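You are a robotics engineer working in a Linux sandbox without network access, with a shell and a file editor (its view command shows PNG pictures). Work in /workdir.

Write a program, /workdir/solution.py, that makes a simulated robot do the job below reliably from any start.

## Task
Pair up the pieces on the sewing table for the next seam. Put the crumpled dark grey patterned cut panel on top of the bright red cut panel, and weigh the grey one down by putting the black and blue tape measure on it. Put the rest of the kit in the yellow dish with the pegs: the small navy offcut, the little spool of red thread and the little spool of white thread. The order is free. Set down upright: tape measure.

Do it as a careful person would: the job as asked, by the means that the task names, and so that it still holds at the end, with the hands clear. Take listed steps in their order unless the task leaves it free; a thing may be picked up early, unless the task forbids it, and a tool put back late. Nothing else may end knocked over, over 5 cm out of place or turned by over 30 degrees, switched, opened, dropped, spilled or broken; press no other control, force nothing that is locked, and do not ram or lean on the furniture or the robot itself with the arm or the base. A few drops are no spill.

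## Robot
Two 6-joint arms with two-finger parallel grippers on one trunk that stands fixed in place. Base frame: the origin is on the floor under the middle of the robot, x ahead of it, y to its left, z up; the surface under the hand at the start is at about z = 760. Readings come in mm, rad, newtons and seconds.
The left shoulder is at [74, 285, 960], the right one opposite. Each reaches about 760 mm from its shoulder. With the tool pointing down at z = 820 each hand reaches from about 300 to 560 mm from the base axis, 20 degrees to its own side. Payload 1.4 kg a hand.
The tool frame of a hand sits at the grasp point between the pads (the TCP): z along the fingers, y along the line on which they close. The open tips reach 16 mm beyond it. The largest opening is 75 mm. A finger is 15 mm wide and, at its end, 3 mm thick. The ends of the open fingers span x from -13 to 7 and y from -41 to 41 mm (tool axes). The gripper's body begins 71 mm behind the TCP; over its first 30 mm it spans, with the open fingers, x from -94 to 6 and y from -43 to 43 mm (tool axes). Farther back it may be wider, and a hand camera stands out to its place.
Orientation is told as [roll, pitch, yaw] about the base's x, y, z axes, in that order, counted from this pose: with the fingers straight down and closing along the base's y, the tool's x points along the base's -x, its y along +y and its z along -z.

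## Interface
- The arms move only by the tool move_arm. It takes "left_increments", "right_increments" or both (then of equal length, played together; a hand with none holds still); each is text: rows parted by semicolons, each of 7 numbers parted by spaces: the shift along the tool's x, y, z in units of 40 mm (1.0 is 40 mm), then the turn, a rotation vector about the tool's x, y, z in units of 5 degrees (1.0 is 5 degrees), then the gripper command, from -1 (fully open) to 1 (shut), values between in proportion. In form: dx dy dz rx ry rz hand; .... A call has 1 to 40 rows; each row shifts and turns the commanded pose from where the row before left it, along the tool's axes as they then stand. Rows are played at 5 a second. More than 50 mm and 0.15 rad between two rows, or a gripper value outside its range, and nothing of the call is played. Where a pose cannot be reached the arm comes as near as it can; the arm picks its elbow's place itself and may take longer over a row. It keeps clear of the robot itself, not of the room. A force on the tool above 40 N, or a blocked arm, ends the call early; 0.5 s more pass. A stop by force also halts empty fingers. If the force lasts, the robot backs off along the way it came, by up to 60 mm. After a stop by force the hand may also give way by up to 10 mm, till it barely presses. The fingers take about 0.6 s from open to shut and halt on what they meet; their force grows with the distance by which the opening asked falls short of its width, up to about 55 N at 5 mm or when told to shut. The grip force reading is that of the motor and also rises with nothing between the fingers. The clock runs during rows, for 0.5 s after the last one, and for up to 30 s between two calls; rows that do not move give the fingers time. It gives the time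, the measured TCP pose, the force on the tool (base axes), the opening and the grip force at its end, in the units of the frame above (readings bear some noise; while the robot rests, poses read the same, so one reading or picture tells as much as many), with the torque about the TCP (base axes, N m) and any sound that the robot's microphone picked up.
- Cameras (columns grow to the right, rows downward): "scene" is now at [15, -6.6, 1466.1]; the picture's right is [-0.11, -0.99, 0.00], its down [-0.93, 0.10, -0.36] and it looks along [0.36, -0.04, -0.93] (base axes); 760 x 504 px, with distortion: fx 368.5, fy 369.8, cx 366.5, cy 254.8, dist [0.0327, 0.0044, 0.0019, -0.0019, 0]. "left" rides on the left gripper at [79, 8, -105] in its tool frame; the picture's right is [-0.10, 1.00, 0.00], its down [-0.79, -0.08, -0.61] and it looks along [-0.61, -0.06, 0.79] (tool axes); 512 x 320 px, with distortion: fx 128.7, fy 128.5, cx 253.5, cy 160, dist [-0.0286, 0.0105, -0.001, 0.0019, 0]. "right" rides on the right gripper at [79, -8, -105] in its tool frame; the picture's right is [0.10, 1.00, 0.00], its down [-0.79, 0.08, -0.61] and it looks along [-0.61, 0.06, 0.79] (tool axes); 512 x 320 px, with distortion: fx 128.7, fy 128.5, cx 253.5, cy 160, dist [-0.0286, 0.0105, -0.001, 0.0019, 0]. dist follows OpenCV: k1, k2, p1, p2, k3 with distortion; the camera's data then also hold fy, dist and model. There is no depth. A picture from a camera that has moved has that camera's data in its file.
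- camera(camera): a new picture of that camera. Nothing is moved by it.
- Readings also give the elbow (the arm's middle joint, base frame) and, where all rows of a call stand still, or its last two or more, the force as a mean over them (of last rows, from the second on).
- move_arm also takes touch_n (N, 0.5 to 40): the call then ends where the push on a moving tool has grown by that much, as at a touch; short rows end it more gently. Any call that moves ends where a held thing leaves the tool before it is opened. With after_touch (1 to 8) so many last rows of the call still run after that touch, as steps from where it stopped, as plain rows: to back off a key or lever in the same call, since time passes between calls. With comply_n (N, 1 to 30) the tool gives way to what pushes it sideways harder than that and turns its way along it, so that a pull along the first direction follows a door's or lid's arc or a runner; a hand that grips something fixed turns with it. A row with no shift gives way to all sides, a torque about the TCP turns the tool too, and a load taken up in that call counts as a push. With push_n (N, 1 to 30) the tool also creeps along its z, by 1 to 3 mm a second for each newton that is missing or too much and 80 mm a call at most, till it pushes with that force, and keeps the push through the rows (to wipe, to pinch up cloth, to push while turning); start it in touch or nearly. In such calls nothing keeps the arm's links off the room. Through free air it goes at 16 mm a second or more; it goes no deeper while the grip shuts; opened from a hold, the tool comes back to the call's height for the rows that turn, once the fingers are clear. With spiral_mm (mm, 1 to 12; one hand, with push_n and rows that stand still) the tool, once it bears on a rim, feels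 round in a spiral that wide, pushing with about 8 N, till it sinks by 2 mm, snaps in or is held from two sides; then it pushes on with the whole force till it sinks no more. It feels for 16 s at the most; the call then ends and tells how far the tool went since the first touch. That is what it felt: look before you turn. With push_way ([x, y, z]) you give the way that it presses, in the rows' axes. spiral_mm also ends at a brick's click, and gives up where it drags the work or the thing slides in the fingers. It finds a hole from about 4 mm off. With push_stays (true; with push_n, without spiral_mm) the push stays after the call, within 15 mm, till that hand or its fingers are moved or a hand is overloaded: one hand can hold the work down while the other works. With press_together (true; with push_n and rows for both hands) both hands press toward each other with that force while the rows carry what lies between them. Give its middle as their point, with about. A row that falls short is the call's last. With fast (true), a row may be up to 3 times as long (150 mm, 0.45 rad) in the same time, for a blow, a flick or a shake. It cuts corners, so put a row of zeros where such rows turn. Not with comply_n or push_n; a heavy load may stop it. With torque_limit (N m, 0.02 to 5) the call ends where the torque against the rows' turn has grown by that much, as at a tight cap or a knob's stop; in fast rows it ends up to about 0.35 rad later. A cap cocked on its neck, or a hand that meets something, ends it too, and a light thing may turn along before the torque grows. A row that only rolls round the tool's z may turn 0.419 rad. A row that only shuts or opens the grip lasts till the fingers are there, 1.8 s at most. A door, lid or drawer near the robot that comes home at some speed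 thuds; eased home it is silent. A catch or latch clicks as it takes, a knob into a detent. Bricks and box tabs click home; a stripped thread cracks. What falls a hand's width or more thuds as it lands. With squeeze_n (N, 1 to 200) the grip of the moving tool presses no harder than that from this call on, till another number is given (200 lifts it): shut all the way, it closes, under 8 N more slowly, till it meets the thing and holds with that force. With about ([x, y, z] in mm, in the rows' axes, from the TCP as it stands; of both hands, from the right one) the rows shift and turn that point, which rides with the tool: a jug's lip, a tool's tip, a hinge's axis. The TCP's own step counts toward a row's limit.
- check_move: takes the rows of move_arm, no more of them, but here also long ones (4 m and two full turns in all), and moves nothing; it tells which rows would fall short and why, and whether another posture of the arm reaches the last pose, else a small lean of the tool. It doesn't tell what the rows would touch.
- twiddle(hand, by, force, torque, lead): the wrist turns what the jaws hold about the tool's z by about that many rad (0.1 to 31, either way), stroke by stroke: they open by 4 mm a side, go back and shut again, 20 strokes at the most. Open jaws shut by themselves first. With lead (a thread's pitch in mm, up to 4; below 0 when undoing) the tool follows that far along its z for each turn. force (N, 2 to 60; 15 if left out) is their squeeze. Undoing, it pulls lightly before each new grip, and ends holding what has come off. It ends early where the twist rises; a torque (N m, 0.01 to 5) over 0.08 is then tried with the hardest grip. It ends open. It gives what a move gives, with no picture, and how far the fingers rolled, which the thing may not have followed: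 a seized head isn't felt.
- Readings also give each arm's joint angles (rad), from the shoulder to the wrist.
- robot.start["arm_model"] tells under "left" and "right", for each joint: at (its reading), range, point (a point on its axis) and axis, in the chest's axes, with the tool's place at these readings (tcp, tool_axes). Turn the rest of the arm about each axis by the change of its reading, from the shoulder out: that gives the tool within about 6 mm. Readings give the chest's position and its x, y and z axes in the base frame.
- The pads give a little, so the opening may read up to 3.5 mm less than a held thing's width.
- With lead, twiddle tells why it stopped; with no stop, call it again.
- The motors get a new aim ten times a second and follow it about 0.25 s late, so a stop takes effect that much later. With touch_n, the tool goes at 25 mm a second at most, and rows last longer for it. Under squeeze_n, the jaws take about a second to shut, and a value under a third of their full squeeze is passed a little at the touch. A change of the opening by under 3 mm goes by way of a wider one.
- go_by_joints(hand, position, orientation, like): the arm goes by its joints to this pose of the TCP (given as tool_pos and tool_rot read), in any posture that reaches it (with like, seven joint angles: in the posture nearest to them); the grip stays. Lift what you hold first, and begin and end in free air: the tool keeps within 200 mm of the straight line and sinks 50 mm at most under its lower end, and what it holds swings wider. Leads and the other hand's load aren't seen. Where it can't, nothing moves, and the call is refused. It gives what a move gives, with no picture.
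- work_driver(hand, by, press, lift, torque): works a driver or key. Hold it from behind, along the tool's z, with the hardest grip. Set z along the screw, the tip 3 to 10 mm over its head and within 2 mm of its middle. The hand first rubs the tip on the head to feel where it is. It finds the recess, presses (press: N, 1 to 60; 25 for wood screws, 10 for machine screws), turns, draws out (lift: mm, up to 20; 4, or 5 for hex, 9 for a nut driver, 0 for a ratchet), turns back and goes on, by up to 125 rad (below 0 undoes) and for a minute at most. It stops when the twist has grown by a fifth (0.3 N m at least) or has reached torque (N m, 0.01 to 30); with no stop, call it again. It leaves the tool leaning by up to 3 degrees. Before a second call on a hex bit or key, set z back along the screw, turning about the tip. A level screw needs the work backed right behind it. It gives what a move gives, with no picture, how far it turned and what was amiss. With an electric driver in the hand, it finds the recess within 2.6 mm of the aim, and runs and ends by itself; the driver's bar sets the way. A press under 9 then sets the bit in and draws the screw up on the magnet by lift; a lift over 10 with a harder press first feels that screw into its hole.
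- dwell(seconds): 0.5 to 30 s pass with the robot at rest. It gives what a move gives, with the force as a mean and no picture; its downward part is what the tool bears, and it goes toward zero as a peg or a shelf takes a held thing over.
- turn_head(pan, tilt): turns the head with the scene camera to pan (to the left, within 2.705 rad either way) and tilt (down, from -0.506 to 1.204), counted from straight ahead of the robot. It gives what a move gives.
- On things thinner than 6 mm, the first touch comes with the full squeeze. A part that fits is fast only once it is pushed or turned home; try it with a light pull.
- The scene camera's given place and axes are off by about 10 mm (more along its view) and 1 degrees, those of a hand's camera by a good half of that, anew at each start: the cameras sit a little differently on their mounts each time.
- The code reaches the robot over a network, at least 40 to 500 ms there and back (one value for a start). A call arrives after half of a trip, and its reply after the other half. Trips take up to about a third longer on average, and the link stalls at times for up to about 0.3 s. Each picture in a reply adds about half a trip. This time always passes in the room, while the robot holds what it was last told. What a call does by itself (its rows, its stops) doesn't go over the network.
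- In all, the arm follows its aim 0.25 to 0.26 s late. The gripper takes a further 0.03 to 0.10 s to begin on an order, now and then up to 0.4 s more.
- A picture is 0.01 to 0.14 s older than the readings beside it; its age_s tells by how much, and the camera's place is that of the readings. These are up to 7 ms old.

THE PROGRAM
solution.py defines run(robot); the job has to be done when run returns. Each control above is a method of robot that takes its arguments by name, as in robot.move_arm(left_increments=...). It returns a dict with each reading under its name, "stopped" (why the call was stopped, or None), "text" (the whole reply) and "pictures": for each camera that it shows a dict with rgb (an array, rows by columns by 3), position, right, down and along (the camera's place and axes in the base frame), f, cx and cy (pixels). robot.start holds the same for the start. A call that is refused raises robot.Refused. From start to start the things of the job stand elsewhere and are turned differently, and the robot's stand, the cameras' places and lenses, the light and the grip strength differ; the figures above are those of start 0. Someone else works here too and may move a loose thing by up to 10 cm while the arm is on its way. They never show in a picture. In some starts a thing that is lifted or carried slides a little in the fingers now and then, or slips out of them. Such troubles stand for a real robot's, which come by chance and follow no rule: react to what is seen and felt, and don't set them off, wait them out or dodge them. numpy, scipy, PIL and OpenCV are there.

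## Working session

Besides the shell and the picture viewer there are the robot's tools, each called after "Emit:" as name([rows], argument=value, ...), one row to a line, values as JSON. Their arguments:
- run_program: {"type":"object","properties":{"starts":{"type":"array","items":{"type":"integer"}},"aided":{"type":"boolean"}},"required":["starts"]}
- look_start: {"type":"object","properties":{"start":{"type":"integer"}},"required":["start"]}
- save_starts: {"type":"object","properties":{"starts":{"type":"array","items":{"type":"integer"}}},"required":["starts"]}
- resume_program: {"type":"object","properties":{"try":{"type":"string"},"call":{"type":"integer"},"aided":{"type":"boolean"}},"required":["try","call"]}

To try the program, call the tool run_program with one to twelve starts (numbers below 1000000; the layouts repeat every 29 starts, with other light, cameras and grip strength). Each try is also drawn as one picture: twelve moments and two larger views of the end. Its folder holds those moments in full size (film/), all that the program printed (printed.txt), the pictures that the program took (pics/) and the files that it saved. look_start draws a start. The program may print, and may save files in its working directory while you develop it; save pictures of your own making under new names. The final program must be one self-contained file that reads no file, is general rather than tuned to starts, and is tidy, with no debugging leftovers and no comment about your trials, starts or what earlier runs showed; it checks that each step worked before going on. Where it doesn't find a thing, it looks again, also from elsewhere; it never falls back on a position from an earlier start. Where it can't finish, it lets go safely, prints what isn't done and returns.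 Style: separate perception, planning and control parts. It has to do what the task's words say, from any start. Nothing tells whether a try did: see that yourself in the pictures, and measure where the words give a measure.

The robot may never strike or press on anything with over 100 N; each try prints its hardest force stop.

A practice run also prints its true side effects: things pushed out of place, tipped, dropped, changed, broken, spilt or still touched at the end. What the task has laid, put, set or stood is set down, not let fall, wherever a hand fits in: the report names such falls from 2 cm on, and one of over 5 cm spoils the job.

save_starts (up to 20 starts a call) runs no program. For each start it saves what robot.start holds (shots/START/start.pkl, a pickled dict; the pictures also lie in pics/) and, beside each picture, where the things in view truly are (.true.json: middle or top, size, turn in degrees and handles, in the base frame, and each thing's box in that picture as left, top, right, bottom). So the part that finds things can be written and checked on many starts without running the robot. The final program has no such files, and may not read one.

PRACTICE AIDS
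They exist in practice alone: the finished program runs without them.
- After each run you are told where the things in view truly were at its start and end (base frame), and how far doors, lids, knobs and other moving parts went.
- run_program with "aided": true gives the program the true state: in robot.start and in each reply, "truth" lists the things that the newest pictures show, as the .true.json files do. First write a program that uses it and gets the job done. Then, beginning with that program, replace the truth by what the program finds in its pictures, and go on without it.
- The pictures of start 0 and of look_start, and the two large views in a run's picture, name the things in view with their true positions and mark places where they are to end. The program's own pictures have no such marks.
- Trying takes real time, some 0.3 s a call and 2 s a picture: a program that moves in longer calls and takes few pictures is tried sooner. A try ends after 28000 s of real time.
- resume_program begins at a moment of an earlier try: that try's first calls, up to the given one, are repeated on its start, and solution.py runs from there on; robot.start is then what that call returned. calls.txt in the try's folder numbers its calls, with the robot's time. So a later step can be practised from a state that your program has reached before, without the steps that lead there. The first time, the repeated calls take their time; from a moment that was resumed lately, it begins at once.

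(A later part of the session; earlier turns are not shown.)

Emit:
run_program(starts=[291,296,409,411,413,415,419,422,428,427,423,425], aided=true)

```text
start 291: the program ran to its end; ended at 220 s after 123 calls; force stops 0; side effects: none; picture: runs/022_start291/film.png
truly, at the start (base frame, mm): grey cut panel middle [582.0, 181.0, 769.0], its own corners [[505.0, 232.0, 760.0], [500.0, 130.0, 760.0], [653.0, 134.0, 760.0], [665.0, 215.0, 761.0]], 59% lying open; red cut panel middle [332.0, 80.0, 770.0], its own corners [[247.0, 133.0, 760.0], [263.0, -43.0, 760.0], [423.0, 29.0, 761.0], [416.0, 162.0, 760.0]], 55% lying open; tape measure middle [459.0, -171.0, 793.0], turned -79.0 degrees; navy offcut middle [290.0, -143.0, 762.0], its own corners [[252.0, -114.0, 760.0], [258.0, -173.0, 762.0], [327.0, -173.0, 760.0], [321.0, -115.0, 767.0]], 100% lying open; peg dish middle [296.0, -280.0, 772.0], turned -90.0 degrees; thread spool middle [478.0, -340.0, 781.0], turned -19.0 degrees; thread spool middle [497.0, -285.0, 781.0], turned 131.0 degrees; clothes peg middle [322.0, -280.0, 769.0], turned -90.0 degrees; clothes peg middle [296.0, -280.0, 769.0], turned -90.0 degrees; clothes peg middle [270.0, -280.0, 769.0], turned -90.0 degrees; phone middle [605.0, -224.0, 818.0], turned 90.0 degrees; left needle tension knob middle [608.0, -403.0, 1031.0], turned to 90.0 degrees (shut 0.0, open 180.0); middle needle tension knob middle [608.0, -425.0, 979.0], turned to 90.0 degrees (shut 0.0, open 180.0); folded steel cover middle [593.0, -328.0, 764.0], turned -90.0 degrees; looper cover door middle [626.0, -346.0, 812.0], turned to -0.0 degrees (shut 0.0, open 80.0); right needle tension knob middle [614.0, -445.0, 936.0], turned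 to 90.0 degrees (shut 0.0, open 180.0)
truly, at the end (base frame, mm): grey cut panel middle [334.0, 103.0, 775.0], its own corners [[268.0, 149.0, 777.0], [243.0, 97.0, 784.0], [374.0, 28.0, 763.0], [407.0, 111.0, 776.0]], 52% lying open; red cut panel middle [331.0, 90.0, 766.0], its own corners [[247.0, 133.0, 760.0], [269.0, -30.0, 761.0], [433.0, 38.0, 769.0], [417.0, 162.0, 760.0]], 54% lying open; tape measure middle [343.0, 94.0, 797.0], turned -121.0 degrees; navy offcut middle [291.0, -266.0, 774.0], its own corners [[249.0, -265.0, 764.0], [284.0, -309.0, 775.0], [338.0, -266.0, 774.0], [298.0, -225.0, 764.0]], 100% lying open; peg dish middle [296.0, -280.0, 772.0], turned -90.0 degrees; thread spool middle [285.0, -267.0, 796.0], turned 30.0 degrees; thread spool middle [328.0, -302.0, 786.0], turned 86.0 degrees; clothes peg middle [270.0, -280.0, 769.0], turned -90.0 degrees; motor switch middle [205.0, -682.0, 670.0], turned to -0.0 degrees (shut 0.0, open 44.0); clothes peg middle [295.0, -281.0, 769.0], turned -91.0 degrees; lamp switch middle [205.0, -738.0, 680.0], turned to 44.0 degrees (shut 0.0, open 44.0); clothes peg middle [327.0, -280.0, 769.0], turned -83.0 degrees
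truly, parts that move: left needle tension knob turns from 0 (shut) to 180 (open) degrees: 90 at the start, 90 to 90 on the way, 90 at the end; middle needle tension knob turns from 0 (shut) to 180 (open) degrees: 90 at the start, 90 to 90 on the way, 90 at the end; looper cover door turns from 0 (shut) to 80 (open) degrees: -0 at the start, -0 to -0 on the way, -0 at the end; right needle tension knob turns from 0 (shut) to 180 (open) degrees: 90 at the start, 90 to 90 on the way, 90 at the end; motor switch turns from 0 (shut) to 44 (open) degrees: -0 at the start, -0 to -0 on the way, -0 at the end; lamp switch turns from 0 (shut) to 44 (open) degrees: 44 at the start, 44 to 44 on the way, 44 at the end; needle bar slides from 0 (shut) to 18 (open) mm: 0 at the start, 0 to 0 on the way, 0 at the end; presser foot slides from 0 (shut) to 8 (open) mm: -0 at the start, -0 to -0 on the way, -0 at the end
real 668

start 296: the program ran to its end; ended at 216 s after 121 calls; force stops 0; side effects: none; picture: runs/022_start296/film.png
truly, at the start (base frame, mm): grey cut panel middle [532.0, 231.0, 769.0], its own corners [[455.0, 282.0, 760.0], [450.0, 180.0, 760.0], [603.0, 184.0, 760.0], [615.0, 265.0, 761.0]], 59% lying open; red cut panel middle [282.0, 130.0, 770.0], its own corners [[197.0, 183.0, 760.0], [213.0, 7.0, 760.0], [373.0, 79.0, 761.0], [366.0, 212.0, 760.0]], 55% lying open; tape measure middle [250.0, -283.0, 793.0], turned 98.0 degrees; navy offcut middle [240.0, -93.0, 762.0], its own corners [[202.0, -64.0, 760.0], [208.0, -123.0, 762.0], [277.0, -123.0, 760.0], [271.0, -65.0, 767.0]], 100% lying open; peg dish middle [285.0, -415.0, 772.0], turned -90.0 degrees; thread spool middle [416.0, -512.0, 781.0], turned -46.0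 degrees; thread spool middle [403.0, -426.0, 781.0], turned 155.0 degrees; clothes peg middle [285.0, -415.0, 769.0], turned -90.0 degrees; clothes peg middle [259.0, -415.0, 769.0], turned -90.0 degrees; clothes peg middle [311.0, -415.0, 769.0], turned -90.0 degrees; left needle tension knob middle [558.0, -353.0, 1031.0], turned to 90.0 degrees (shut 0.0, open 180.0); middle needle tension knob middle [558.0, -375.0, 979.0], turned to 90.0 degrees (shut 0.0, open 180.0); right needle tension knob middle [564.0, -395.0, 936.0], turned to 90.0 degrees (shut 0.0, open 180.0); spreader tension knob middle [563.0, -408.0, 889.0], turned to 90.0 degrees (shut 0.0, open 180.0); looper tension knob middle [554.0, -415.0, 851.0], turned to 90.0 degrees (shut 0.0, open 180.0); phone middle [555.0, -174.0, 818.0], turned 90.0 degrees
truly, at the end (base frame, mm): grey cut panel middle [287.0, 176.0, 772.0], its own corners [[312.0, 228.0, 774.0], [216.0, 229.0, 765.0], [274.0, 149.0, 764.0], [357.0, 128.0, 775.0]], 46% lying open; red cut panel middle [286.0, 135.0, 766.0], its own corners [[199.0, 179.0, 760.0], [212.0, 12.0, 761.0], [378.0, 76.0, 760.0], [370.0, 200.0, 760.0]], 58% lying open; tape measure middle [278.0, 188.0, 797.0], turned -107.0 degrees; navy offcut middle [273.0, -434.0, 773.0], its own corners [[310.0, -406.0, 776.0], [252.0, -396.0, 775.0], [237.0, -461.0, 764.0], [294.0, -469.0, 764.0]], 100% lying open; peg dish middle [284.0, -415.0, 772.0], turned -90.0 degrees; thread spool middle [271.0, -393.0, 796.0], turned -85.0 degrees; thread spool middle [300.0, -441.0, 795.0], turned 112.0 degrees; clothes peg middle [258.0, -415.0, 769.0], turned -89.0 degrees; clothes peg middle [284.0, -415.0, 769.0], turned -90.0 degrees; clothes peg middle [311.0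, -415.0, 769.0], turned -90.0 degrees; motor switch middle [155.0, -632.0, 670.0], turned to -0.0 degrees (shut 0.0, open 44.0); lamp switch middle [155.0, -688.0, 680.0], turned to 44.0 degrees (shut 0.0, open 44.0)
truly, parts that move: left needle tension knob turns from 0 (shut) to 180 (open) degrees: 90 at the start, 90 to 90 on the way, 90 at the end; middle needle tension knob turns from 0 (shut) to 180 (open) degrees: 90 at the start, 90 to 90 on the way, 90 at the end; right needle tension knob turns from 0 (shut) to 180 (open) degrees: 90 at the start, 90 to 90 on the way, 90 at the end; spreader tension knob turns from 0 (shut) to 180 (open) degrees: 90 at the start, 90 to 90 on the way, 90 at the end; looper tension knob turns from 0 (shut) to 180 (open) degrees: 90 at the start, 90 to 90 on the way, 90 at the end; looper cover door turns from 0 (shut) to 80 (open) degrees: -0 at the start, -0 to -0 on the way, -0 at the end; motor switch turns from 0 (shut) to 44 (open) degrees: -0 at the start, -0 to -0 on the way, -0 at the end; lamp switch turns from 0 (shut) to 44 (open) degrees: 44 at the start, 44 to 44 on the way, 44 at the end
real 680

start 409: the program ran to its end; ended at 243 s after 122 calls; force stops 0; side effects: none; picture: runs/022_start409/film.png
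truly, at the start (base frame, mm): grey cut panel middle [632.0, 131.0, 769.0], its own corners [[555.0, 182.0, 760.0], [550.0, 80.0, 760.0], [703.0, 84.0, 760.0], [715.0, 165.0, 761.0]], 59% lying open; red cut panel middle [382.0, 30.0, 770.0], its own corners [[297.0, 83.0, 760.0], [313.0, -93.0, 760.0], [473.0, -21.0, 761.0], [466.0, 112.0, 760.0]], 55% lying open; tape measure middle [473.0, -198.0, 793.0], turned 78.0 degrees; navy offcut middle [340.0, -193.0, 762.0], its own corners [[302.0, -164.0, 760.0], [308.0, -223.0, 762.0], [377.0, -223.0, 760.0], [371.0, -165.0, 767.0]], 100% lying open; peg dish middle [348.0, -330.0, 772.0], turned -90.0 degrees; thread spool middle [467.0, -313.0, 781.0], turned 29.0 degrees; thread spool middle [535.0, -307.0, 781.0], turned 26.0 degrees; clothes peg middle [322.0, -330.0, 769.0], turned -90.0 degrees; clothes peg middle [348.0, -330.0, 769.0], turned -90.0 degrees; clothes peg middle [374.0, -330.0, 769.0], turned -90.0 degrees; phone middle [655.0, -274.0, 818.0], turned 90.0 degrees; left needle tension knob middle [658.0, -453.0, 1031.0], turned to 90.0 degrees (shut 0.0, open 180.0); middle needle tension knob middle [658.0, -475.0, 979.0], turned to 90.0 degrees (shut 0.0, open 180.0); folded steel cover middle [643.0, -378.0, 764.0], turned -90.0 degrees; right needle tension knob middle [664.0, -495.0, 936.0], turned to 90.0 degrees (shut 0.0, open 180.0)
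truly, at the end (base frame, mm): grey cut panel middle [378.0, 52.0, 777.0], its own corners [[353.0, 121.0, 783.0], [296.0, 40.0, 779.0], [424.0, 4.0, 787.0], [460.0, 61.0, 783.0]], 46% lying open; red cut panel middle [382.0, 37.0, 768.0], its own corners [[299.0, 79.0, 760.0], [324.0, -93.0, 760.0], [475.0, -1.0, 760.0], [467.0, 93.0, 760.0]], 52% lying open; tape measure middle [378.0, 67.0, 796.0], turned 45.0 degrees; navy offcut middle [344.0, -339.0, 776.0], its own corners [[306.0, -312.0, 783.0], [316.0, -371.0, 780.0], [383.0, -366.0, 775.0], [374.0, -308.0, 774.0]], 100% lying open; peg dish middle [348.0, -330.0, 772.0], turned -90.0 degrees; thread spool middle [338.0, -354.0, 796.0], turned 11.0 degrees; thread spool middle [361.0, -306.0, 796.0], turned 99.0 degrees; clothes peg middle [320.0, -330.0, 769.0], turned -92.0 degrees; clothes peg middle [348.0, -330.0, 769.0], turned -90.0 degrees; clothes peg middle [374.0, -330.0, 769.0], turned -90.0 degrees
truly, parts that move: left needle tension knob turns from 0 (shut) to 180 (open) degrees: 90 at the start, 90 to 90 on the way, 90 at the end; middle needle tension knob turns from 0 (shut) to 180 (open) degrees: 90 at the start, 90 to 90 on the way, 90 at the end; right needle tension knob turns from 0 (shut) to 180 (open) degrees: 90 at the start, 90 to 90 on the way, 90 at the end; motor switch turns from 0 (shut) to 44 (open) degrees: -0 at the start, -0 to -0 on the way, -0 at the end; lamp switch turns from 0 (shut) to 44 (open) degrees: 44 at the start, 44 to 44 on the way, 44 at the end; looper cover door turns from 0 (shut) to 80 (open) degrees: -0 at the start, -0 to -0 on the way, -0 at the end; needle bar slides from 0 (shut) to 18 (open) mm: 0 at the start, 0 to 0 on the way, 0 at the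 end; presser foot slides from 0 (shut) to 8 (open) mm: -0 at the start, -0 to -0 on the way, -0 at the end
real 697

start 411: the program ran to its end; ended at 236 s after 119 calls; force stops 0; side effects: none; picture: runs/022_start411/film.png
truly, at the start (base frame, mm): grey cut panel middle [632.0, 231.0, 769.0], its own corners [[555.0, 282.0, 760.0], [550.0, 180.0, 760.0], [703.0, 184.0, 760.0], [715.0, 265.0, 761.0]], 59% lying open; red cut panel middle [382.0, 130.0, 770.0], its own corners [[297.0, 183.0, 760.0], [313.0, 7.0, 760.0], [473.0, 79.0, 761.0], [466.0, 212.0, 760.0]], 55% lying open; tape measure middle [508.0, -85.0, 793.0], turned -173.0 degrees; navy offcut middle [340.0, -93.0, 762.0], its own corners [[302.0, -64.0, 760.0], [308.0, -123.0, 762.0], [377.0, -123.0, 760.0], [371.0, -65.0, 767.0]], 100% lying open; peg dish middle [385.0, -273.0, 772.0], turned -90.0 degrees; thread spool middle [515.0, -273.0, 781.0], turned 158.0 degrees; thread spool middle [490.0, -459.0, 781.0], turned -134.0 degrees; clothes peg middle [359.0, -273.0, 769.0], turned -90.0 degrees; clothes peg middle [385.0, -273.0, 769.0], turned -90.0 degrees; clothes peg middle [411.0, -273.0, 769.0], turned -90.0 degrees; left needle tension knob middle [658.0, -353.0, 1031.0], turned to 90.0 degrees (shut 0.0, open 180.0); middle needle tension knob middle [658.0, -375.0, 979.0], turned to 90.0 degrees (shut 0.0, open 180.0); right needle tension knob middle [664.0, -395.0, 936.0], turned to 90.0 degrees (shut 0.0, open 180.0); phone middle [655.0, -174.0, 818.0], turned 90.0 degrees; spreader tension knob middle [663.0, -408.0, 889.0], turned to 90.0 degrees (shut 0.0, open 180.0); folded steel cover middle [643.0, -278.0, 764.0], turned -90.0 degrees
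truly, at the end (base frame, mm): grey cut panel middle [364.0, 120.0, 774.0], its own corners [[348.0, 131.0, 761.0], [313.0, 115.0, 801.0], [382.0, 111.0, 814.0], [437.0, 96.0, 782.0]], 29% lying open; red cut panel middle [384.0, 126.0, 767.0], its own corners [[296.0, 182.0, 760.0], [315.0, 2.0, 760.0], [475.0, 78.0, 760.0], [466.0, 212.0, 760.0]], 58% lying open; tape measure middle [351.0, 132.0, 797.0], turned -121.0 degrees; navy offcut middle [387.0, -285.0, 775.0], its own corners [[346.0, -260.0, 774.0], [357.0, -317.0, 776.0], [426.0, -311.0, 773.0], [415.0, -253.0, 776.0]], 100% lying open; peg dish middle [385.0, -273.0, 772.0], turned -90.0 degrees; thread spool middle [374.0, -254.0, 796.0], turned 170.0 degrees; thread spool middle [395.0, -306.0, 796.0], turned -148.0 degrees; motor switch middle [255.0, -632.0, 670.0], turned to -0.0 degrees (shut 0.0, open 44.0); lamp switch middle [255.0, -688.0, 680.0], turned to 44.0 degrees (shut 0.0, open 44.0); clothes peg middle [359.0, -273.0, 769.0], turned -90.0 degrees
truly, parts that move: left needle tension knob turns from 0 (shut) to 180 (open) degrees: 90 at the start, 90 to 90 on the way, 90 at the end; middle needle tension knob turns from 0 (shut) to 180 (open) degrees: 90 at the start, 90 to 90 on the way, 90 at the end; right needle tension knob turns from 0 (shut) to 180 (open) degrees: 90 at the start, 90 to 90 on the way, 90 at the end; spreader tension knob turns from 0 (shut) to 180 (open) degrees: 90 at the start, 90 to 90 on the way, 90 at the end; looper cover door turns from 0 (shut) to 80 (open) degrees: -0 at the start, -0 to -0 on the way, -0 at the end; oil filler lid turns from 0 (shut) to 110 (open) degrees: -0 at the start, -0 to -0 on the way, -0 at the end; motor switch turns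 from 0 (shut) to 44 (open) degrees: -0 at the start, -0 to -0 on the way, -0 at the end; lamp switch turns from 0 (shut) to 44 (open) degrees: 44 at the start, 44 to 44 on the way, 44 at the end
real 746

start 413: the program ran to its end; ended at 237 s after 119 calls; force stops 0; side effects: none; picture: runs/022_start413/film.png
truly, at the start (base frame, mm): grey cut panel middle [582.0, 181.0, 769.0], its own corners [[505.0, 232.0, 760.0], [500.0, 130.0, 760.0], [653.0, 134.0, 760.0], [665.0, 215.0, 761.0]], 59% lying open; red cut panel middle [332.0, 80.0, 770.0], its own corners [[247.0, 133.0, 760.0], [263.0, -43.0, 760.0], [423.0, 29.0, 761.0], [416.0, 162.0, 760.0]], 55% lying open; tape measure middle [452.0, -235.0, 793.0], turned -116.0 degrees; navy offcut middle [290.0, -143.0, 762.0], its own corners [[252.0, -114.0, 760.0], [258.0, -173.0, 762.0], [327.0, -173.0, 760.0], [321.0, -115.0, 767.0]], 100% lying open; peg dish middle [335.0, -444.0, 772.0], turned -90.0 degrees; thread spool middle [471.0, -376.0, 781.0], turned 74.0 degrees; thread spool middle [407.0, -636.0, 781.0], turned 147.0 degrees; clothes peg middle [309.0, -444.0, 769.0], turned -90.0 degrees; clothes peg middle [335.0, -444.0, 769.0], turned -90.0 degrees; clothes peg middle [361.0, -444.0, 769.0], turned -90.0 degrees; left needle tension knob middle [608.0, -403.0, 1031.0], turned to 90.0 degrees (shut 0.0, open 180.0); middle needle tension knob middle [608.0, -425.0, 979.0], turned to 90.0 degrees (shut 0.0, open 180.0); phone middle [605.0, -224.0, 818.0], turned 90.0 degrees; right needle tension knob middle [614.0, -445.0, 936.0], turned to 90.0 degrees (shut 0.0, open 180.0); spreader tension knob middle [613.0, -458.0, 889.0], turned to 90.0 degrees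 (shut 0.0, open 180.0); folded steel cover middle [593.0, -328.0, 764.0], turned -90.0 degrees
truly, at the end (base frame, mm): grey cut panel middle [310.0, 92.0, 775.0], its own corners [[283.0, 146.0, 790.0], [248.0, 77.0, 785.0], [321.0, 52.0, 774.0], [367.0, 63.0, 784.0]], 29% lying open; red cut panel middle [327.0, 90.0, 768.0], its own corners [[245.0, 126.0, 760.0], [257.0, -28.0, 760.0], [417.0, 47.0, 760.0], [416.0, 156.0, 760.0]], 50% lying open; tape measure middle [306.0, 106.0, 797.0], turned -116.0 degrees; navy offcut middle [334.0, -433.0, 776.0], its own corners [[369.0, -443.0, 775.0], [317.0, -444.0, 774.0], [304.0, -452.0, 777.0], [362.0, -442.0, 781.0]], 57% lying open; peg dish middle [335.0, -444.0, 772.0], turned -90.0 degrees; thread spool middle [325.0, -429.0, 797.0], turned 44.0 degrees; thread spool middle [351.0, -467.0, 795.0], turned 125.0 degrees; clothes peg middle [308.0, -444.0, 769.0], turned -88.0 degrees; clothes peg middle [335.0, -444.0, 769.0], turned -90.0 degrees; motor switch middle [205.0, -682.0, 670.0], turned to -0.0 degrees (shut 0.0, open 44.0); clothes peg middle [361.0, -444.0, 769.0], turned -90.0 degrees; lamp switch middle [205.0, -738.0, 680.0], turned to 44.0 degrees (shut 0.0, open 44.0)
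truly, parts that move: left needle tension knob turns from 0 (shut) to 180 (open) degrees: 90 at the start, 90 to 90 on the way, 90 at the end; middle needle tension knob turns from 0 (shut) to 180 (open) degrees: 90 at the start, 90 to 90 on the way, 90 at the end; right needle tension knob turns from 0 (shut) to 180 (open) degrees: 90 at the start, 90 to 90 on the way, 90 at the end; spreader tension knob turns from 0 (shut) to 180 (open) degrees: 90 at the start, 90 to 90 on the way, 90 at the end; looper cover door turns from 0 (shut) to 80 (open) degrees: -0 at the start, -0 to -0 on the way, -0 at the end; oil filler lid turns from 0 (shut) to 110 (open) degrees: -0 at the start, -0 to -0 on the way, -0 at the end; motor switch turns from 0 (shut) to 44 (open) degrees: -0 at the start, -0 to -0 on the way, -0 at the end; lamp switch turns from 0 (shut) to 44 (open) degrees: 44 at the start, 44 to 44 on the way, 44 at the end
real 708

start 415: the program ran to its end; ended at 254 s after 142 calls; force stops 0; side effects: none; picture: runs/022_start415/film.png
truly, at the start (base frame, mm): grey cut panel middle [682.0, 81.0, 769.0], its own corners [[605.0, 132.0, 760.0], [600.0, 30.0, 760.0], [753.0, 34.0, 760.0], [765.0, 115.0, 761.0]], 59% lying open; red cut panel middle [432.0, -20.0, 770.0], its own corners [[347.0, 33.0, 760.0], [363.0, -143.0, 760.0], [523.0, -71.0, 761.0], [516.0, 62.0, 760.0]], 55% lying open; tape measure middle [545.0, -281.0, 793.0], turned -127.0 degrees; navy offcut middle [390.0, -243.0, 762.0], its own corners [[352.0, -214.0, 760.0], [358.0, -273.0, 762.0], [427.0, -273.0, 760.0], [421.0, -215.0, 767.0]], 100% lying open; peg dish middle [394.0, -380.0, 772.0], turned -90.0 degrees; thread spool middle [536.0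, -374.0, 781.0], turned 45.0 degrees; thread spool middle [588.0, -361.0, 781.0], turned -68.0 degrees; clothes peg middle [368.0, -380.0, 769.0], turned -90.0 degrees; clothes peg middle [394.0, -380.0, 769.0], turned -90.0 degrees; clothes peg middle [420.0, -380.0, 769.0], turned -90.0 degrees; phone middle [705.0, -324.0, 818.0], turned 90.0 degrees; left needle tension knob middle [708.0, -503.0, 1031.0], turned to 90.0 degrees (shut 0.0, open 180.0); middle needle tension knob middle [708.0, -525.0, 979.0], turned to 90.0 degrees (shut 0.0, open 180.0); right needle tension knob middle [714.0, -545.0, 936.0], turned to 90.0 degrees (shut 0.0, open 180.0); folded steel cover middle [693.0, -428.0, 764.0], turned -90.0 degrees; looper cover door middle [726.0, -446.0, 812.0], turned to -0.0 degrees (shut 0.0, open 80.0)
truly, at the end (base frame, mm): grey cut panel middle [429.0, 3.0, 774.0], its own corners [[405.0, 74.0, 769.0], [365.0, -10.0, 764.0], [463.0, -61.0, 781.0], [507.0, 22.0, 782.0]], 41% lying open; red cut panel middle [430.0, -11.0, 766.0], its own corners [[346.0, 32.0, 760.0], [371.0, -136.0, 760.0], [527.0, -52.0, 763.0], [516.0, 62.0, 760.0]], 52% lying open; tape measure middle [443.0, -4.0, 798.0], turned -137.0 degrees; navy offcut middle [392.0, -375.0, 775.0], its own corners [[353.0, -348.0, 774.0], [361.0, -407.0, 776.0], [431.0, -403.0, 774.0], [422.0, -345.0, 781.0]], 100% lying open; peg dish middle [394.0, -380.0, 772.0], turned -90.0 degrees; thread spool middle [386.0, -398.0, 796.0], turned 33.0 degrees; thread spool middle [397.0, -367.0, 796.0], turned 1.0 degrees; clothes peg middle [368.0, -380.0, 769.0], turned -90.0 degrees; clothes peg middle [394.0, -380.0, 769.0], turned -90.0 degrees; clothes peg middle [421.0, -381.0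, 769.0], turned -91.0 degrees; motor switch middle [305.0, -782.0, 670.0], turned to -0.0 degrees (shut 0.0, open 44.0)
truly, parts that move: left needle tension knob turns from 0 (shut) to 180 (open) degrees: 90 at the start, 90 to 90 on the way, 90 at the end; middle needle tension knob turns from 0 (shut) to 180 (open) degrees: 90 at the start, 90 to 90 on the way, 90 at the end; right needle tension knob turns from 0 (shut) to 180 (open) degrees: 90 at the start, 90 to 90 on the way, 90 at the end; looper cover door turns from 0 (shut) to 80 (open) degrees: -0 at the start, -0 to -0 on the way, -0 at the end; spreader tension knob turns from 0 (shut) to 180 (open) degrees: 90 at the start, 90 to 90 on the way, 90 at the end; motor switch turns from 0 (shut) to 44 (open) degrees: -0 at the start, -0 to -0 on the way, -0 at the end; needle bar slides from 0 (shut) to 18 (open) mm: 0 at the start, 0 to 0 on the way, 0 at the end; presser foot slides from 0 (shut) to 8 (open) mm: -0 at the start, -0 to -0 on the way, -0 at the end
Looking again: the tape measure slid in the fingers
real 706

start 419: the program ran to its end; ended at 239 s after 120 calls; force stops 0; side effects: none; picture: runs/022_start419/film.png
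truly, at the start (base frame, mm): grey cut panel middle [582.0, 181.0, 769.0], its own corners [[505.0, 232.0, 760.0], [500.0, 130.0, 760.0], [653.0, 134.0, 760.0], [665.0, 215.0, 761.0]], 59% lying open; red cut panel middle [332.0, 80.0, 770.0], its own corners [[247.0, 133.0, 760.0], [263.0, -43.0, 760.0], [423.0, 29.0, 761.0], [416.0, 162.0, 760.0]], 55% lying open; tape measure middle [498.0, -187.0, 793.0], turned 97.0 degrees; navy offcut middle [290.0, -143.0, 762.0], its own corners [[252.0, -114.0, 760.0], [258.0, -173.0, 762.0], [327.0, -173.0, 760.0], [321.0, -115.0, 767.0]], 100% lying open; peg dish middle [335.0, -412.0, 772.0], turned -90.0 degrees; thread spool middle [345.0, -318.0, 781.0], turned 103.0 degrees; thread spool middle [443.0, -453.0, 781.0], turned 138.0 degrees; clothes peg middle [309.0, -412.0, 769.0], turned -90.0 degrees; clothes peg middle [335.0, -412.0, 769.0], turned -90.0 degrees; clothes peg middle [361.0, -412.0, 769.0], turned -90.0 degrees; left needle tension knob middle [608.0, -403.0, 1031.0], turned to 90.0 degrees (shut 0.0, open 180.0); middle needle tension knob middle [608.0, -425.0, 979.0], turned to 90.0 degrees (shut 0.0, open 180.0); right needle tension knob middle [614.0, -445.0, 936.0], turned to 90.0 degrees (shut 0.0, open 180.0); spreader tension knob middle [613.0, -458.0, 889.0], turned to 90.0 degrees (shut 0.0, open 180.0); phone middle [605.0, -224.0, 818.0], turned 90.0 degrees; looper tension knob middle [604.0, -465.0, 851.0], turned to 90.0 degrees (shut 0.0, open 180.0)
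truly, at the end (base frame, mm): grey cut panel middle [326.0, 102.0, 773.0], its own corners [[320.0, 150.0, 780.0], [266.0, 82.0, 788.0], [362.0, 61.0, 767.0], [396.0, 98.0, 782.0]], 32% lying open; red cut panel middle [331.0, 85.0, 766.0], its own corners [[247.0, 131.0, 760.0], [259.0, -35.0, 761.0], [426.0, 27.0, 760.0], [417.0, 158.0, 760.0]], 55% lying open; tape measure middle [336.0, 101.0, 797.0], turned 64.0 degrees; navy offcut middle [334.0, -424.0, 774.0], its own corners [[370.0, -393.0, 774.0], [310.0, -387.0, 774.0], [298.0, -455.0, 772.0], [357.0, -461.0, 774.0]], 100% lying open; peg dish middle [335.0, -412.0, 772.0], turned -90.0 degrees; thread spool middle [321.0, -398.0, 796.0], turned -3.0 degrees; thread spool middle [346.0, -435.0, 796.0], turned 109.0 degrees; clothes peg middle [309.0, -412.0, 769.0], turned -90.0 degrees; clothes peg middle [335.0, -412.0, 769.0], turned -90.0 degrees; clothes peg middle [361.0, -412.0, 769.0], turned -90.0 degrees; motor switch middle [205.0, -682.0, 670.0], turned to -0.0 degrees (shut 0.0, open 44.0); lamp switch middle [205.0, -738.0, 680.0], turned to 44.0 degrees (shut 0.0, open 44.0)
truly, parts that move: left needle tension knob turns from 0 (shut) to 180 (open) degrees: 90 at the start, 90 to 90 on the way, 90 at the end; middle needle tension knob turns from 0 (shut) to 180 (open) degrees: 90 at the start, 90 to 90 on the way, 90 at the end; right needle tension knob turns from 0 (shut) to 180 (open) degrees: 90 at the start, 90 to 90 on the way, 90 at the end; spreader tension knob turns from 0 (shut) to 180 (open) degrees: 90 at the start, 90 to 90 on the way, 90 at the end; looper tension knob turns from 0 (shut) to 180 (open) degrees: 90 at the start, 90 to 90 on the way, 90 at the end; looper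 cover door turns from 0 (shut) to 80 (open) degrees: -0 at the start, -0 to -0 on the way, -0 at the end; oil filler lid turns from 0 (shut) to 110 (open) degrees: -0 at the start, -0 to -0 on the way, -0 at the end; motor switch turns from 0 (shut) to 44 (open) degrees: -0 at the start, -0 to -0 on the way, -0 at the end
real 699

start 422: the program ran to its end; ended at 242 s after 120 calls; force stops 0; side effects: none; picture: runs/022_start422/film.png
truly, at the start (base frame, mm): grey cut panel middle [682.0, 181.0, 769.0], its own corners [[605.0, 232.0, 760.0], [600.0, 130.0, 760.0], [753.0, 134.0, 760.0], [765.0, 215.0, 761.0]], 59% lying open; red cut panel middle [432.0, 80.0, 770.0], its own corners [[347.0, 133.0, 760.0], [363.0, -43.0, 760.0], [523.0, 29.0, 761.0], [516.0, 162.0, 760.0]], 55% lying open; tape measure middle [501.0, -232.0, 793.0], turned 119.0 degrees; navy offcut middle [390.0, -143.0, 762.0], its own corners [[352.0, -114.0, 760.0], [358.0, -173.0, 762.0], [427.0, -173.0, 760.0], [421.0, -115.0, 767.0]], 100% lying open; peg dish middle [435.0, -357.0, 772.0], turned -90.0 degrees; thread spool middle [595.0, -259.0, 781.0], turned 101.0 degrees; thread spool middle [431.0, -456.0, 781.0], turned 76.0 degrees; clothes peg middle [409.0, -357.0, 769.0], turned -90.0 degrees; clothes peg middle [435.0, -357.0, 769.0], turned -90.0 degrees; clothes peg middle [461.0, -357.0, 769.0], turned -90.0 degrees; left needle tension knob middle [708.0, -403.0, 1031.0], turned to 90.0 degrees (shut 0.0, open 180.0); middle needle tension knob middle [708.0, -425.0, 979.0], turned to 90.0 degrees (shut 0.0, open 180.0)
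truly, at the end (base frame, mm): grey cut panel middle [422.0, 91.0, 775.0], its own corners [[370.0, 144.0, 782.0], [371.0, 60.0, 794.0], [471.0, 59.0, 783.0], [503.0, 111.0, 788.0]], 39% lying open; red cut panel middle [431.0, 83.0, 768.0], its own corners [[347.0, 134.0, 760.0], [361.0, -35.0, 760.0], [523.0, 35.0, 760.0], [517.0, 161.0, 760.0]], 54% lying open; tape measure middle [425.0, 88.0, 797.0], turned -136.0 degrees; navy offcut middle [433.0, -347.0, 775.0], its own corners [[393.0, -320.0, 773.0], [403.0, -378.0, 774.0], [472.0, -374.0, 775.0], [463.0, -315.0, 777.0]], 100% lying open; peg dish middle [435.0, -357.0, 772.0], turned -90.0 degrees; thread spool middle [453.0, -336.0, 796.0], turned 96.0 degrees; thread spool middle [418.0, -375.0, 796.0], turned -166.0 degrees; clothes peg middle [409.0, -357.0, 769.0], turned -90.0 degrees; motor switch middle [305.0, -682.0, 670.0], turned to -0.0 degrees (shut 0.0, open 44.0); lamp switch middle [305.0, -738.0, 680.0], turned to 44.0 degrees (shut 0.0, open 44.0); clothes peg middle [435.0, -357.0, 769.0], turned -90.0 degrees; clothes peg middle [461.0, -357.0, 769.0], turned -90.0 degrees
truly, parts that move: left needle tension knob turns from 0 (shut) to 180 (open) degrees: 90 at the start, 90 to 90 on the way, 90 at the end; middle needle tension knob turns from 0 (shut) to 180 (open) degrees: 90 at the start, 90 to 90 on the way, 90 at the end; motor switch turns from 0 (shut) to 44 (open) degrees: -0 at the start, -0 to -0 on the way, -0 at the end; lamp switch turns from 0 (shut) to 44 (open) degrees: 44 at the start, 44 to 44 on the way, 44 at the end; looper cover door turns from 0 (shut) to 80 (open) degrees: -0 at the start, -0 to -0 on the way, -0 at the end; needle bar slides from 0 (shut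) to 18 (open) mm: 0 at the start, 0 to 0 on the way, 0 at the end; presser foot slides from 0 (shut) to 8 (open) mm: -0 at the start, -0 to -0 on the way, -0 at the end; looper tension knob turns from 0 (shut) to 180 (open) degrees: 90 at the start, 90 to 90 on the way, 90 at the end
real 683

start 428: the program ran to its end; ended at 246 s after 121 calls; force stops 0; side effects: none; picture: runs/022_start428/film.png
truly, at the start (base frame, mm): grey cut panel middle [582.0, 181.0, 769.0], its own corners [[505.0, 232.0, 760.0], [500.0, 130.0, 760.0], [653.0, 134.0, 760.0], [665.0, 215.0, 761.0]], 59% lying open; red cut panel middle [332.0, 80.0, 770.0], its own corners [[247.0, 133.0, 760.0], [263.0, -43.0, 760.0], [423.0, 29.0, 761.0], [416.0, 162.0, 760.0]], 55% lying open; tape measure middle [498.0, -148.0, 793.0], turned 131.0 degrees; navy offcut middle [290.0, -143.0, 762.0], its own corners [[252.0, -114.0, 760.0], [258.0, -173.0, 762.0], [327.0, -173.0, 760.0], [321.0, -115.0, 767.0]], 100% lying open; peg dish middle [297.0, -280.0, 772.0], turned -90.0 degrees; thread spool middle [496.0, -296.0, 781.0], turned 126.0 degrees; thread spool middle [423.0, -289.0, 781.0], turned -69.0 degrees; clothes peg middle [323.0, -280.0, 769.0], turned -90.0 degrees; clothes peg middle [297.0, -280.0, 769.0], turned -90.0 degrees; clothes peg middle [271.0, -280.0, 769.0], turned -90.0 degrees; phone middle [605.0, -224.0, 818.0], turned 90.0 degrees; left needle tension knob middle [608.0, -403.0, 1031.0], turned to 90.0 degrees (shut 0.0, open 180.0); folded steel cover middle [593.0, -328.0, 764.0], turned -90.0 degrees; looper cover door middle [626.0, -346.0, 812.0], turned to -0.0 degrees (shut 0.0, open 80.0); right needle tension knob middle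 [614.0, -445.0, 936.0], turned to 90.0 degrees (shut 0.0, open 180.0); oil filler lid middle [686.0, -285.0, 1058.0], turned to -0.0 degrees (shut 0.0, open 110.0)
truly, at the end (base frame, mm): grey cut panel middle [318.0, 90.0, 771.0], its own corners [[295.0, 160.0, 776.0], [253.0, 93.0, 770.0], [329.0, 54.0, 761.0], [402.0, 80.0, 776.0]], 37% lying open; red cut panel middle [334.0, 80.0, 768.0], its own corners [[249.0, 118.0, 760.0], [266.0, -42.0, 760.0], [425.0, 35.0, 760.0], [418.0, 159.0, 760.0]], 55% lying open; tape measure middle [328.0, 84.0, 797.0], turned 122.0 degrees; navy offcut middle [305.0, -276.0, 775.0], its own corners [[280.0, -249.0, 774.0], [282.0, -305.0, 785.0], [344.0, -292.0, 764.0], [314.0, -249.0, 784.0]], 81% lying open; peg dish middle [297.0, -280.0, 772.0], turned -90.0 degrees; thread spool middle [288.0, -271.0, 797.0], turned -164.0 degrees; thread spool middle [309.0, -309.0, 796.0], turned -109.0 degrees; motor switch middle [205.0, -682.0, 670.0], turned to -0.0 degrees (shut 0.0, open 44.0); clothes peg middle [270.0, -280.0, 769.0], turned -89.0 degrees; clothes peg middle [298.0, -280.0, 769.0], turned -91.0 degrees; lamp switch middle [205.0, -738.0, 680.0], turned to 44.0 degrees (shut 0.0, open 44.0); clothes peg middle [323.0, -280.0, 769.0], turned -90.0 degrees
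truly, parts that move: left needle tension knob turns from 0 (shut) to 180 (open) degrees: 90 at the start, 90 to 90 on the way, 90 at the end; looper cover door turns from 0 (shut) to 80 (open) degrees: -0 at the start, -0 to -0 on the way, -0 at the end; right needle tension knob turns from 0 (shut) to 180 (open) degrees: 90 at the start, 90 to 90 on the way, 90 at the end; oil filler lid turns from 0 (shut) to 110 (open) degrees: -0 at the start, -0 to -0 on the way, -0 at the end; spreader tension knob turns from 0 (shut) to 180 (open) degrees: 90 at the start, 90 to 90 on the way, 90 at the end; lamp switch turns from 0 (shut) to 44 (open) degrees: 44 at the start, 44 to 44 on the way, 44 at the end; motor switch turns from 0 (shut) to 44 (open) degrees: -0 at the start, -0 to -0 on the way, -0 at the end; needle bar slides from 0 (shut) to 18 (open) mm: 0 at the start, 0 to 0 on the way, 0 at the end
real 735

start 427: the program ran to its end; ended at 227 s after 116 calls; force stops 0; side effects: red panel is still touched; picture: runs/022_start427/film.png
truly, at the start (base frame, mm): grey cut panel middle [283.0, 540.0, 769.0], its own corners [[193.0, 521.0, 760.0], [262.0, 446.0, 760.0], [367.0, 557.0, 760.0], [318.0, 622.0, 761.0]], 59% lying open; red cut panel middle [179.0, 291.0, 770.0], its own corners [[81.0, 268.0, 760.0], [216.0, 155.0, 760.0], [278.0, 320.0, 761.0], [179.0, 409.0, 760.0]], 55% lying open; tape measure middle [435.0, 100.0, 793.0], turned -33.0 degrees; navy offcut middle [307.0, 104.0, 762.0], its own corners [[259.0, 98.0, 760.0], [305.0, 61.0, 762.0], [354.0, 109.0, 760.0], [308.0, 145.0, 767.0]], 100% lying open; peg dish middle [525.0, -51.0, 772.0], turned -45.0 degrees; thread spool middle [613.0, 43.0, 781.0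], turned -171.0 degrees; thread spool middle [711.0, -97.0, 781.0], turned -148.0 degrees; pair of shorts middle [427.0, 478.0, 773.0], its own corners (two of the hem, then the upper outer ends) [[222.0, 434.0, 762.0], [410.0, 262.0, 763.0], [592.0, 553.0, 792.0], [486.0, 662.0, 778.0]], the middle of its top edge [538.0, 604.0, 768.0], 67% lying open; needle bar middle [594.0, 379.0, 883.0], slid to 0.0 (shut 0.0, open 18.0); foot pressure knob middle [602.0, 391.0, 1074.0], turned to 90.0 degrees (shut 0.0, open 180.0); clothes peg middle [507.0, -70.0, 769.0], turned -45.0 degrees; small printed cut panel middle [408.0, 561.0, 768.0], its own corners [[321.0, 550.0, 791.0], [386.0, 466.0, 760.0], [488.0, 580.0, 761.0], [402.0, 667.0, 773.0]], 60% lying open; presser foot middle [600.0, 386.0, 853.0], slid to -0.0 (shut 0.0, open 8.0); phone connector middle [213.0, 569.0, 763.0], turned -45.0 degrees; clothes peg middle [525.0, -51.0, 769.0], turned -45.0 degrees; phone middle [586.0, 270.0, 818.0], turned 135.0 degrees
truly, at the end (base frame, mm): grey cut panel middle [237.0, 278.0, 768.0], its own corners [[266.0, 367.0, 767.0], [232.0, 320.0, 764.0], [224.0, 221.0, 761.0], [276.0, 212.0, 768.0]], 43% lying open; red cut panel middle [177.0, 294.0, 768.0], its own corners [[81.0, 268.0, 760.0], [224.0, 160.0, 761.0], [275.0, 331.0, 760.0], [179.0, 409.0, 760.0]], 56% lying open; tape measure middle [231.0, 259.0, 796.0], turned -88.0 degrees; navy offcut middle [531.0, -65.0, 777.0], its own corners [[486.0, -77.0, 774.0], [527.0, -90.0, 774.0], [578.0, -62.0, 775.0], [532.0, -24.0, 776.0]], 88% lying open; peg dish middle [525.0, -51.0, 772.0], turned -45.0 degrees; thread spool middle [499.0, -40.0, 795.0], turned -177.0 degrees; thread spool middle [543.0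, -44.0, 796.0], turned 179.0 degrees; phone connector middle [213.0, 569.0, 763.0], turned -45.0 degrees; charging cable middle [323.0, 678.0, 799.0]; mottled offcut middle [242.0, 754.0, 772.0], its own corners [[172.0, 731.0, 760.0], [220.0, 681.0, 766.0], [305.0, 766.0, 795.0], [238.0, 836.0, 762.0]], 54% lying open; small printed cut panel middle [407.0, 562.0, 767.0], its own corners [[301.0, 555.0, 763.0], [386.0, 466.0, 760.0], [488.0, 580.0, 761.0], [405.0, 668.0, 774.0]], 64% lying open; pair of shorts middle [426.0, 478.0, 773.0], its own corners (two of the hem, then the upper outer ends) [[221.0, 432.0, 762.0], [410.0, 262.0, 763.0], [592.0, 553.0, 792.0], [486.0, 662.0, 778.0]], the middle of its top edge [538.0, 604.0, 768.0], 68% lying open; phone charger middle [424.0, 738.0, 818.0], turned -17.0 degrees; extension socket block middle [424.0, 738.0, 774.0], turned -17.0 degrees; narrow printed cut panel middle [510.0, 524.0, 770.0], its own corners [[404.0, 520.0, 769.0], [525.0, 438.0, 785.0], [596.0, 542.0, 791.0], [505.0, 601.0, 783.0]], 57% lying open
truly, parts that move: needle bar slides from 0 (shut) to 18 (open) mm: 0 at the start, 0 to 0 on the way, 0 at the end; foot pressure knob turns from 0 (shut) to 180 (open) degrees: 90 at the start, 90 to 90 on the way, 90 at the end; presser foot slides from 0 (shut) to 8 (open) mm: -0 at the start, -0 to -0 on the way, -0 at the end; looper tension knob turns from 0 (shut) to 180 (open) degrees: 90 at the start, 90 to 90 on the way, 90 at the end; spreader tension knob turns from 0 (shut) to 180 (open) degrees: 90 at the start, 90 to 90 on the way, 90 at the end; looper cover door turns from 0 (shut) to 80 (open) degrees: -0 at the start, -0 to -0 on the way, -0 at the end; right needle tension knob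 turns from 0 (shut) to 180 (open) degrees: 90 at the start, 90 to 90 on the way, 90 at the end; presser foot lever turns from 0 (shut) to 70 (open) degrees: -0 at the start, -0 to -0 on the way, -0 at the end
real 917

start 423: the program ran to its end; ended at 269 s after 116 calls; force stops 0; side effects: none; picture: runs/022_start423/film.png
truly, at the start (base frame, mm): grey cut panel middle [318.0, 504.0, 769.0], its own corners [[228.0, 485.0, 760.0], [297.0, 411.0, 760.0], [403.0, 521.0, 760.0], [353.0, 587.0, 761.0]], 59% lying open; red cut panel middle [214.0, 256.0, 770.0], its own corners [[116.0, 233.0, 760.0], [251.0, 120.0, 760.0], [314.0, 284.0, 761.0], [215.0, 374.0, 760.0]], 55% lying open; tape measure middle [514.0, 165.0, 793.0], turned -76.0 degrees; navy offcut middle [342.0, 69.0, 762.0], its own corners [[294.0, 62.0, 760.0], [340.0, 25.0, 762.0], [389.0, 74.0, 760.0], [344.0, 110.0, 767.0]], 100% lying open; peg dish middle [538.0, -64.0, 772.0], turned -45.0 degrees; thread spool middle [483.0, 87.0, 781.0], turned 112.0 degrees; thread spool middle [626.0, -157.0, 781.0], turned 102.0 degrees; pair of shorts middle [462.0, 442.0, 773.0], its own corners (two of the hem, then the upper outer ends) [[257.0, 398.0, 762.0], [446.0, 227.0, 763.0], [628.0, 517.0, 792.0], [522.0, 626.0, 778.0]], the middle of its top edge [573.0, 568.0, 768.0], 67% lying open; clothes peg middle [520.0, -83.0, 769.0], turned -45.0 degrees; clothes peg middle [538.0, -64.0, 769.0], turned -45.0 degrees; phone connector middle [249.0, 533.0, 763.0], turned -45.0 degrees; needle bar middle [629.0, 344.0, 883.0], slid to 0.0 (shut 0.0, open 18.0); phone middle [621.0, 235.0, 818.0], turned 135.0 degrees; clothes peg middle [556.0, -46.0, 769.0], turned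 -45.0 degrees; foot pressure knob middle [637.0, 356.0, 1074.0], turned to 90.0 degrees (shut 0.0, open 180.0); small printed cut panel middle [444.0, 525.0, 768.0], its own corners [[356.0, 514.0, 791.0], [421.0, 430.0, 760.0], [524.0, 544.0, 761.0], [438.0, 631.0, 773.0]], 60% lying open
truly, at the end (base frame, mm): grey cut panel middle [251.0, 232.0, 768.0], its own corners [[285.0, 304.0, 761.0], [224.0, 294.0, 781.0], [217.0, 196.0, 768.0], [256.0, 161.0, 772.0]], 41% lying open; red cut panel middle [215.0, 259.0, 767.0], its own corners [[116.0, 233.0, 760.0], [261.0, 121.0, 761.0], [348.0, 279.0, 760.0], [215.0, 374.0, 760.0]], 64% lying open; tape measure middle [246.0, 213.0, 797.0], turned -76.0 degrees; navy offcut middle [548.0, -64.0, 774.0], its own corners [[510.0, -77.0, 786.0], [558.0, -98.0, 764.0], [592.0, -54.0, 772.0], [542.0, -22.0, 775.0]], 91% lying open; peg dish middle [538.0, -64.0, 772.0], turned -45.0 degrees; thread spool middle [534.0, -47.0, 796.0], turned 99.0 degrees; thread spool middle [553.0, -110.0, 778.0], turned 152.0 degrees; large thread cone middle [272.0, 700.0, 1004.0], turned -45.0 degrees; phone connector middle [249.0, 533.0, 763.0], turned -45.0 degrees; mottled offcut middle [277.0, 718.0, 772.0], its own corners [[208.0, 696.0, 760.0], [255.0, 645.0, 766.0], [340.0, 731.0, 795.0], [274.0, 800.0, 762.0]], 54% lying open; charging cable middle [359.0, 642.0, 799.0]; large thread cone middle [374.0, 757.0, 1012.0], turned -45.0 degrees; small printed cut panel middle [443.0, 526.0, 767.0], its own corners [[336.0, 518.0, 762.0], [421.0, 430.0, 760.0], [524.0, 544.0, 761.0], [440.0, 632.0, 774.0]], 64% lying open; pair of shorts middle [462.0, 443.0, 773.0], its own corners (two of the hem, then the upper outer ends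) [[256.0, 397.0, 762.0], [446.0, 227.0, 763.0], [628.0, 517.0, 792.0], [522.0, 626.0, 778.0]], the middle of its top edge [573.0, 568.0, 768.0], 68% lying open; phone charger middle [460.0, 703.0, 818.0], turned -17.0 degrees; extension socket block middle [460.0, 703.0, 774.0], turned -17.0 degrees
truly, parts that move: needle bar slides from 0 (shut) to 18 (open) mm: 0 at the start, 0 to 0 on the way, 0 at the end; foot pressure knob turns from 0 (shut) to 180 (open) degrees: 90 at the start, 90 to 90 on the way, 90 at the end; looper tension knob turns from 0 (shut) to 180 (open) degrees: 90 at the start, 90 to 90 on the way, 90 at the end; spreader tension knob turns from 0 (shut) to 180 (open) degrees: 90 at the start, 90 to 90 on the way, 90 at the end; looper cover door turns from 0 (shut) to 80 (open) degrees: -0 at the start, -0 to -0 on the way, -0 at the end; presser foot slides from 0 (shut) to 8 (open) mm: -0 at the start, -0 to -0 on the way, -0 at the end; middle needle tension knob turns from 0 (shut) to 180 (open) degrees: 90 at the start, 90 to 90 on the way, 90 at the end; motor switch turns from 0 (shut) to 44 (open) degrees: -0 at the start, -0 to -0 on the way, -0 at the end
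real 740

start 425: the program ran to its end; ended at 232 s after 120 calls; force stops 0; side effects: none; picture: runs/022_start425/film.png
truly, at the start (base frame, mm): grey cut panel middle [582.0, 131.0, 769.0], its own corners [[505.0, 182.0, 760.0], [500.0, 80.0, 760.0], [653.0, 84.0, 760.0], [665.0, 165.0, 761.0]], 59% lying open; red cut panel middle [332.0, 30.0, 770.0], its own corners [[247.0, 83.0, 760.0], [263.0, -93.0, 760.0], [423.0, -21.0, 761.0], [416.0, 112.0, 760.0]], 55% lying open; tape measure middle [414.0, -168.0, 793.0], turned 75.0 degrees; navy offcut middle [290.0, -193.0, 762.0], its own corners [[252.0, -164.0, 760.0], [258.0, -223.0, 762.0], [327.0, -223.0, 760.0], [321.0, -165.0, 767.0]], 100% lying open; peg dish middle [335.0, -367.0, 772.0], turned -90.0 degrees; thread spool middle [475.0, -425.0, 781.0], turned -98.0 degrees; thread spool middle [460.0, -478.0, 781.0], turned -172.0 degrees; clothes peg middle [309.0, -367.0, 769.0], turned -90.0 degrees; clothes peg middle [335.0, -367.0, 769.0], turned -90.0 degrees; clothes peg middle [361.0, -367.0, 769.0], turned -90.0 degrees; left needle tension knob middle [608.0, -453.0, 1031.0], turned to 90.0 degrees (shut 0.0, open 180.0); middle needle tension knob middle [608.0, -475.0, 979.0], turned to 90.0 degrees (shut 0.0, open 180.0); right needle tension knob middle [614.0, -495.0, 936.0], turned to 90.0 degrees (shut 0.0, open 180.0); phone middle [605.0, -274.0, 818.0], turned 90.0 degrees; spreader tension knob middle [613.0, -508.0, 889.0], turned to 90.0 degrees (shut 0.0, open 180.0); looper tension knob middle [604.0, -515.0, 851.0], turned to 90.0 degrees (shut 0.0, open 180.0)
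truly, at the end (base frame, mm): grey cut panel middle [320.0, 59.0, 774.0], its own corners [[295.0, 128.0, 768.0], [246.0, 44.0, 779.0], [371.0, 44.0, 773.0], [381.0, 40.0, 783.0]], 34% lying open; red cut panel middle [331.0, 41.0, 766.0], its own corners [[254.0, 53.0, 763.0], [266.0, -84.0, 760.0], [427.0, -11.0, 760.0], [416.0, 114.0, 760.0]], 55% lying open; tape measure middle [312.0, 69.0, 797.0], turned 60.0 degrees; navy offcut middle [332.0, -359.0, 775.0], its own corners [[289.0, -338.0, 773.0], [306.0, -394.0, 776.0], [374.0, -380.0, 775.0], [357.0, -324.0, 779.0]], 100% lying open; peg dish middle [335.0, -367.0, 772.0], turned -90.0 degrees; thread spool middle [317.0, -344.0, 796.0], turned 164.0 degrees; thread spool middle [349.0, -385.0, 796.0], turned 167.0 degrees; clothes peg middle [310.0, -367.0, 769.0], turned -90.0 degrees; clothes peg middle [335.0, -367.0, 769.0], turned -90.0 degrees; clothes peg middle [361.0, -367.0, 769.0], turned -90.0 degrees; motor switch middle [205.0, -732.0, 670.0], turned to -0.0 degrees (shut 0.0, open 44.0); lamp switch middle [205.0, -788.0, 680.0], turned to 44.0 degrees (shut 0.0, open 44.0)
truly, parts that move: left needle tension knob turns from 0 (shut) to 180 (open) degrees: 90 at the start, 90 to 90 on the way, 90 at the end; middle needle tension knob turns from 0 (shut) to 180 (open) degrees: 90 at the start, 90 to 90 on the way, 90 at the end; right needle tension knob turns from 0 (shut) to 180 (open) degrees: 90 at the start, 90 to 90 on the way, 90 at the end; spreader tension knob turns from 0 (shut) to 180 (open) degrees: 90 at the start, 90 to 90 on the way, 90 at the end; looper tension knob turns from 0 (shut) to 180 (open) degrees: 90 at the start, 90 to 90 on the way, 90 at the end; looper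 cover door turns from 0 (shut) to 80 (open) degrees: -0 at the start, -0 to -0 on the way, -0 at the end; motor switch turns from 0 (shut) to 44 (open) degrees: -0 at the start, -0 to -0 on the way, -0 at the end; lamp switch turns from 0 (shut) to 44 (open) degrees: 44 at the start, 44 to 44 on the way, 44 at the end
real 660
```

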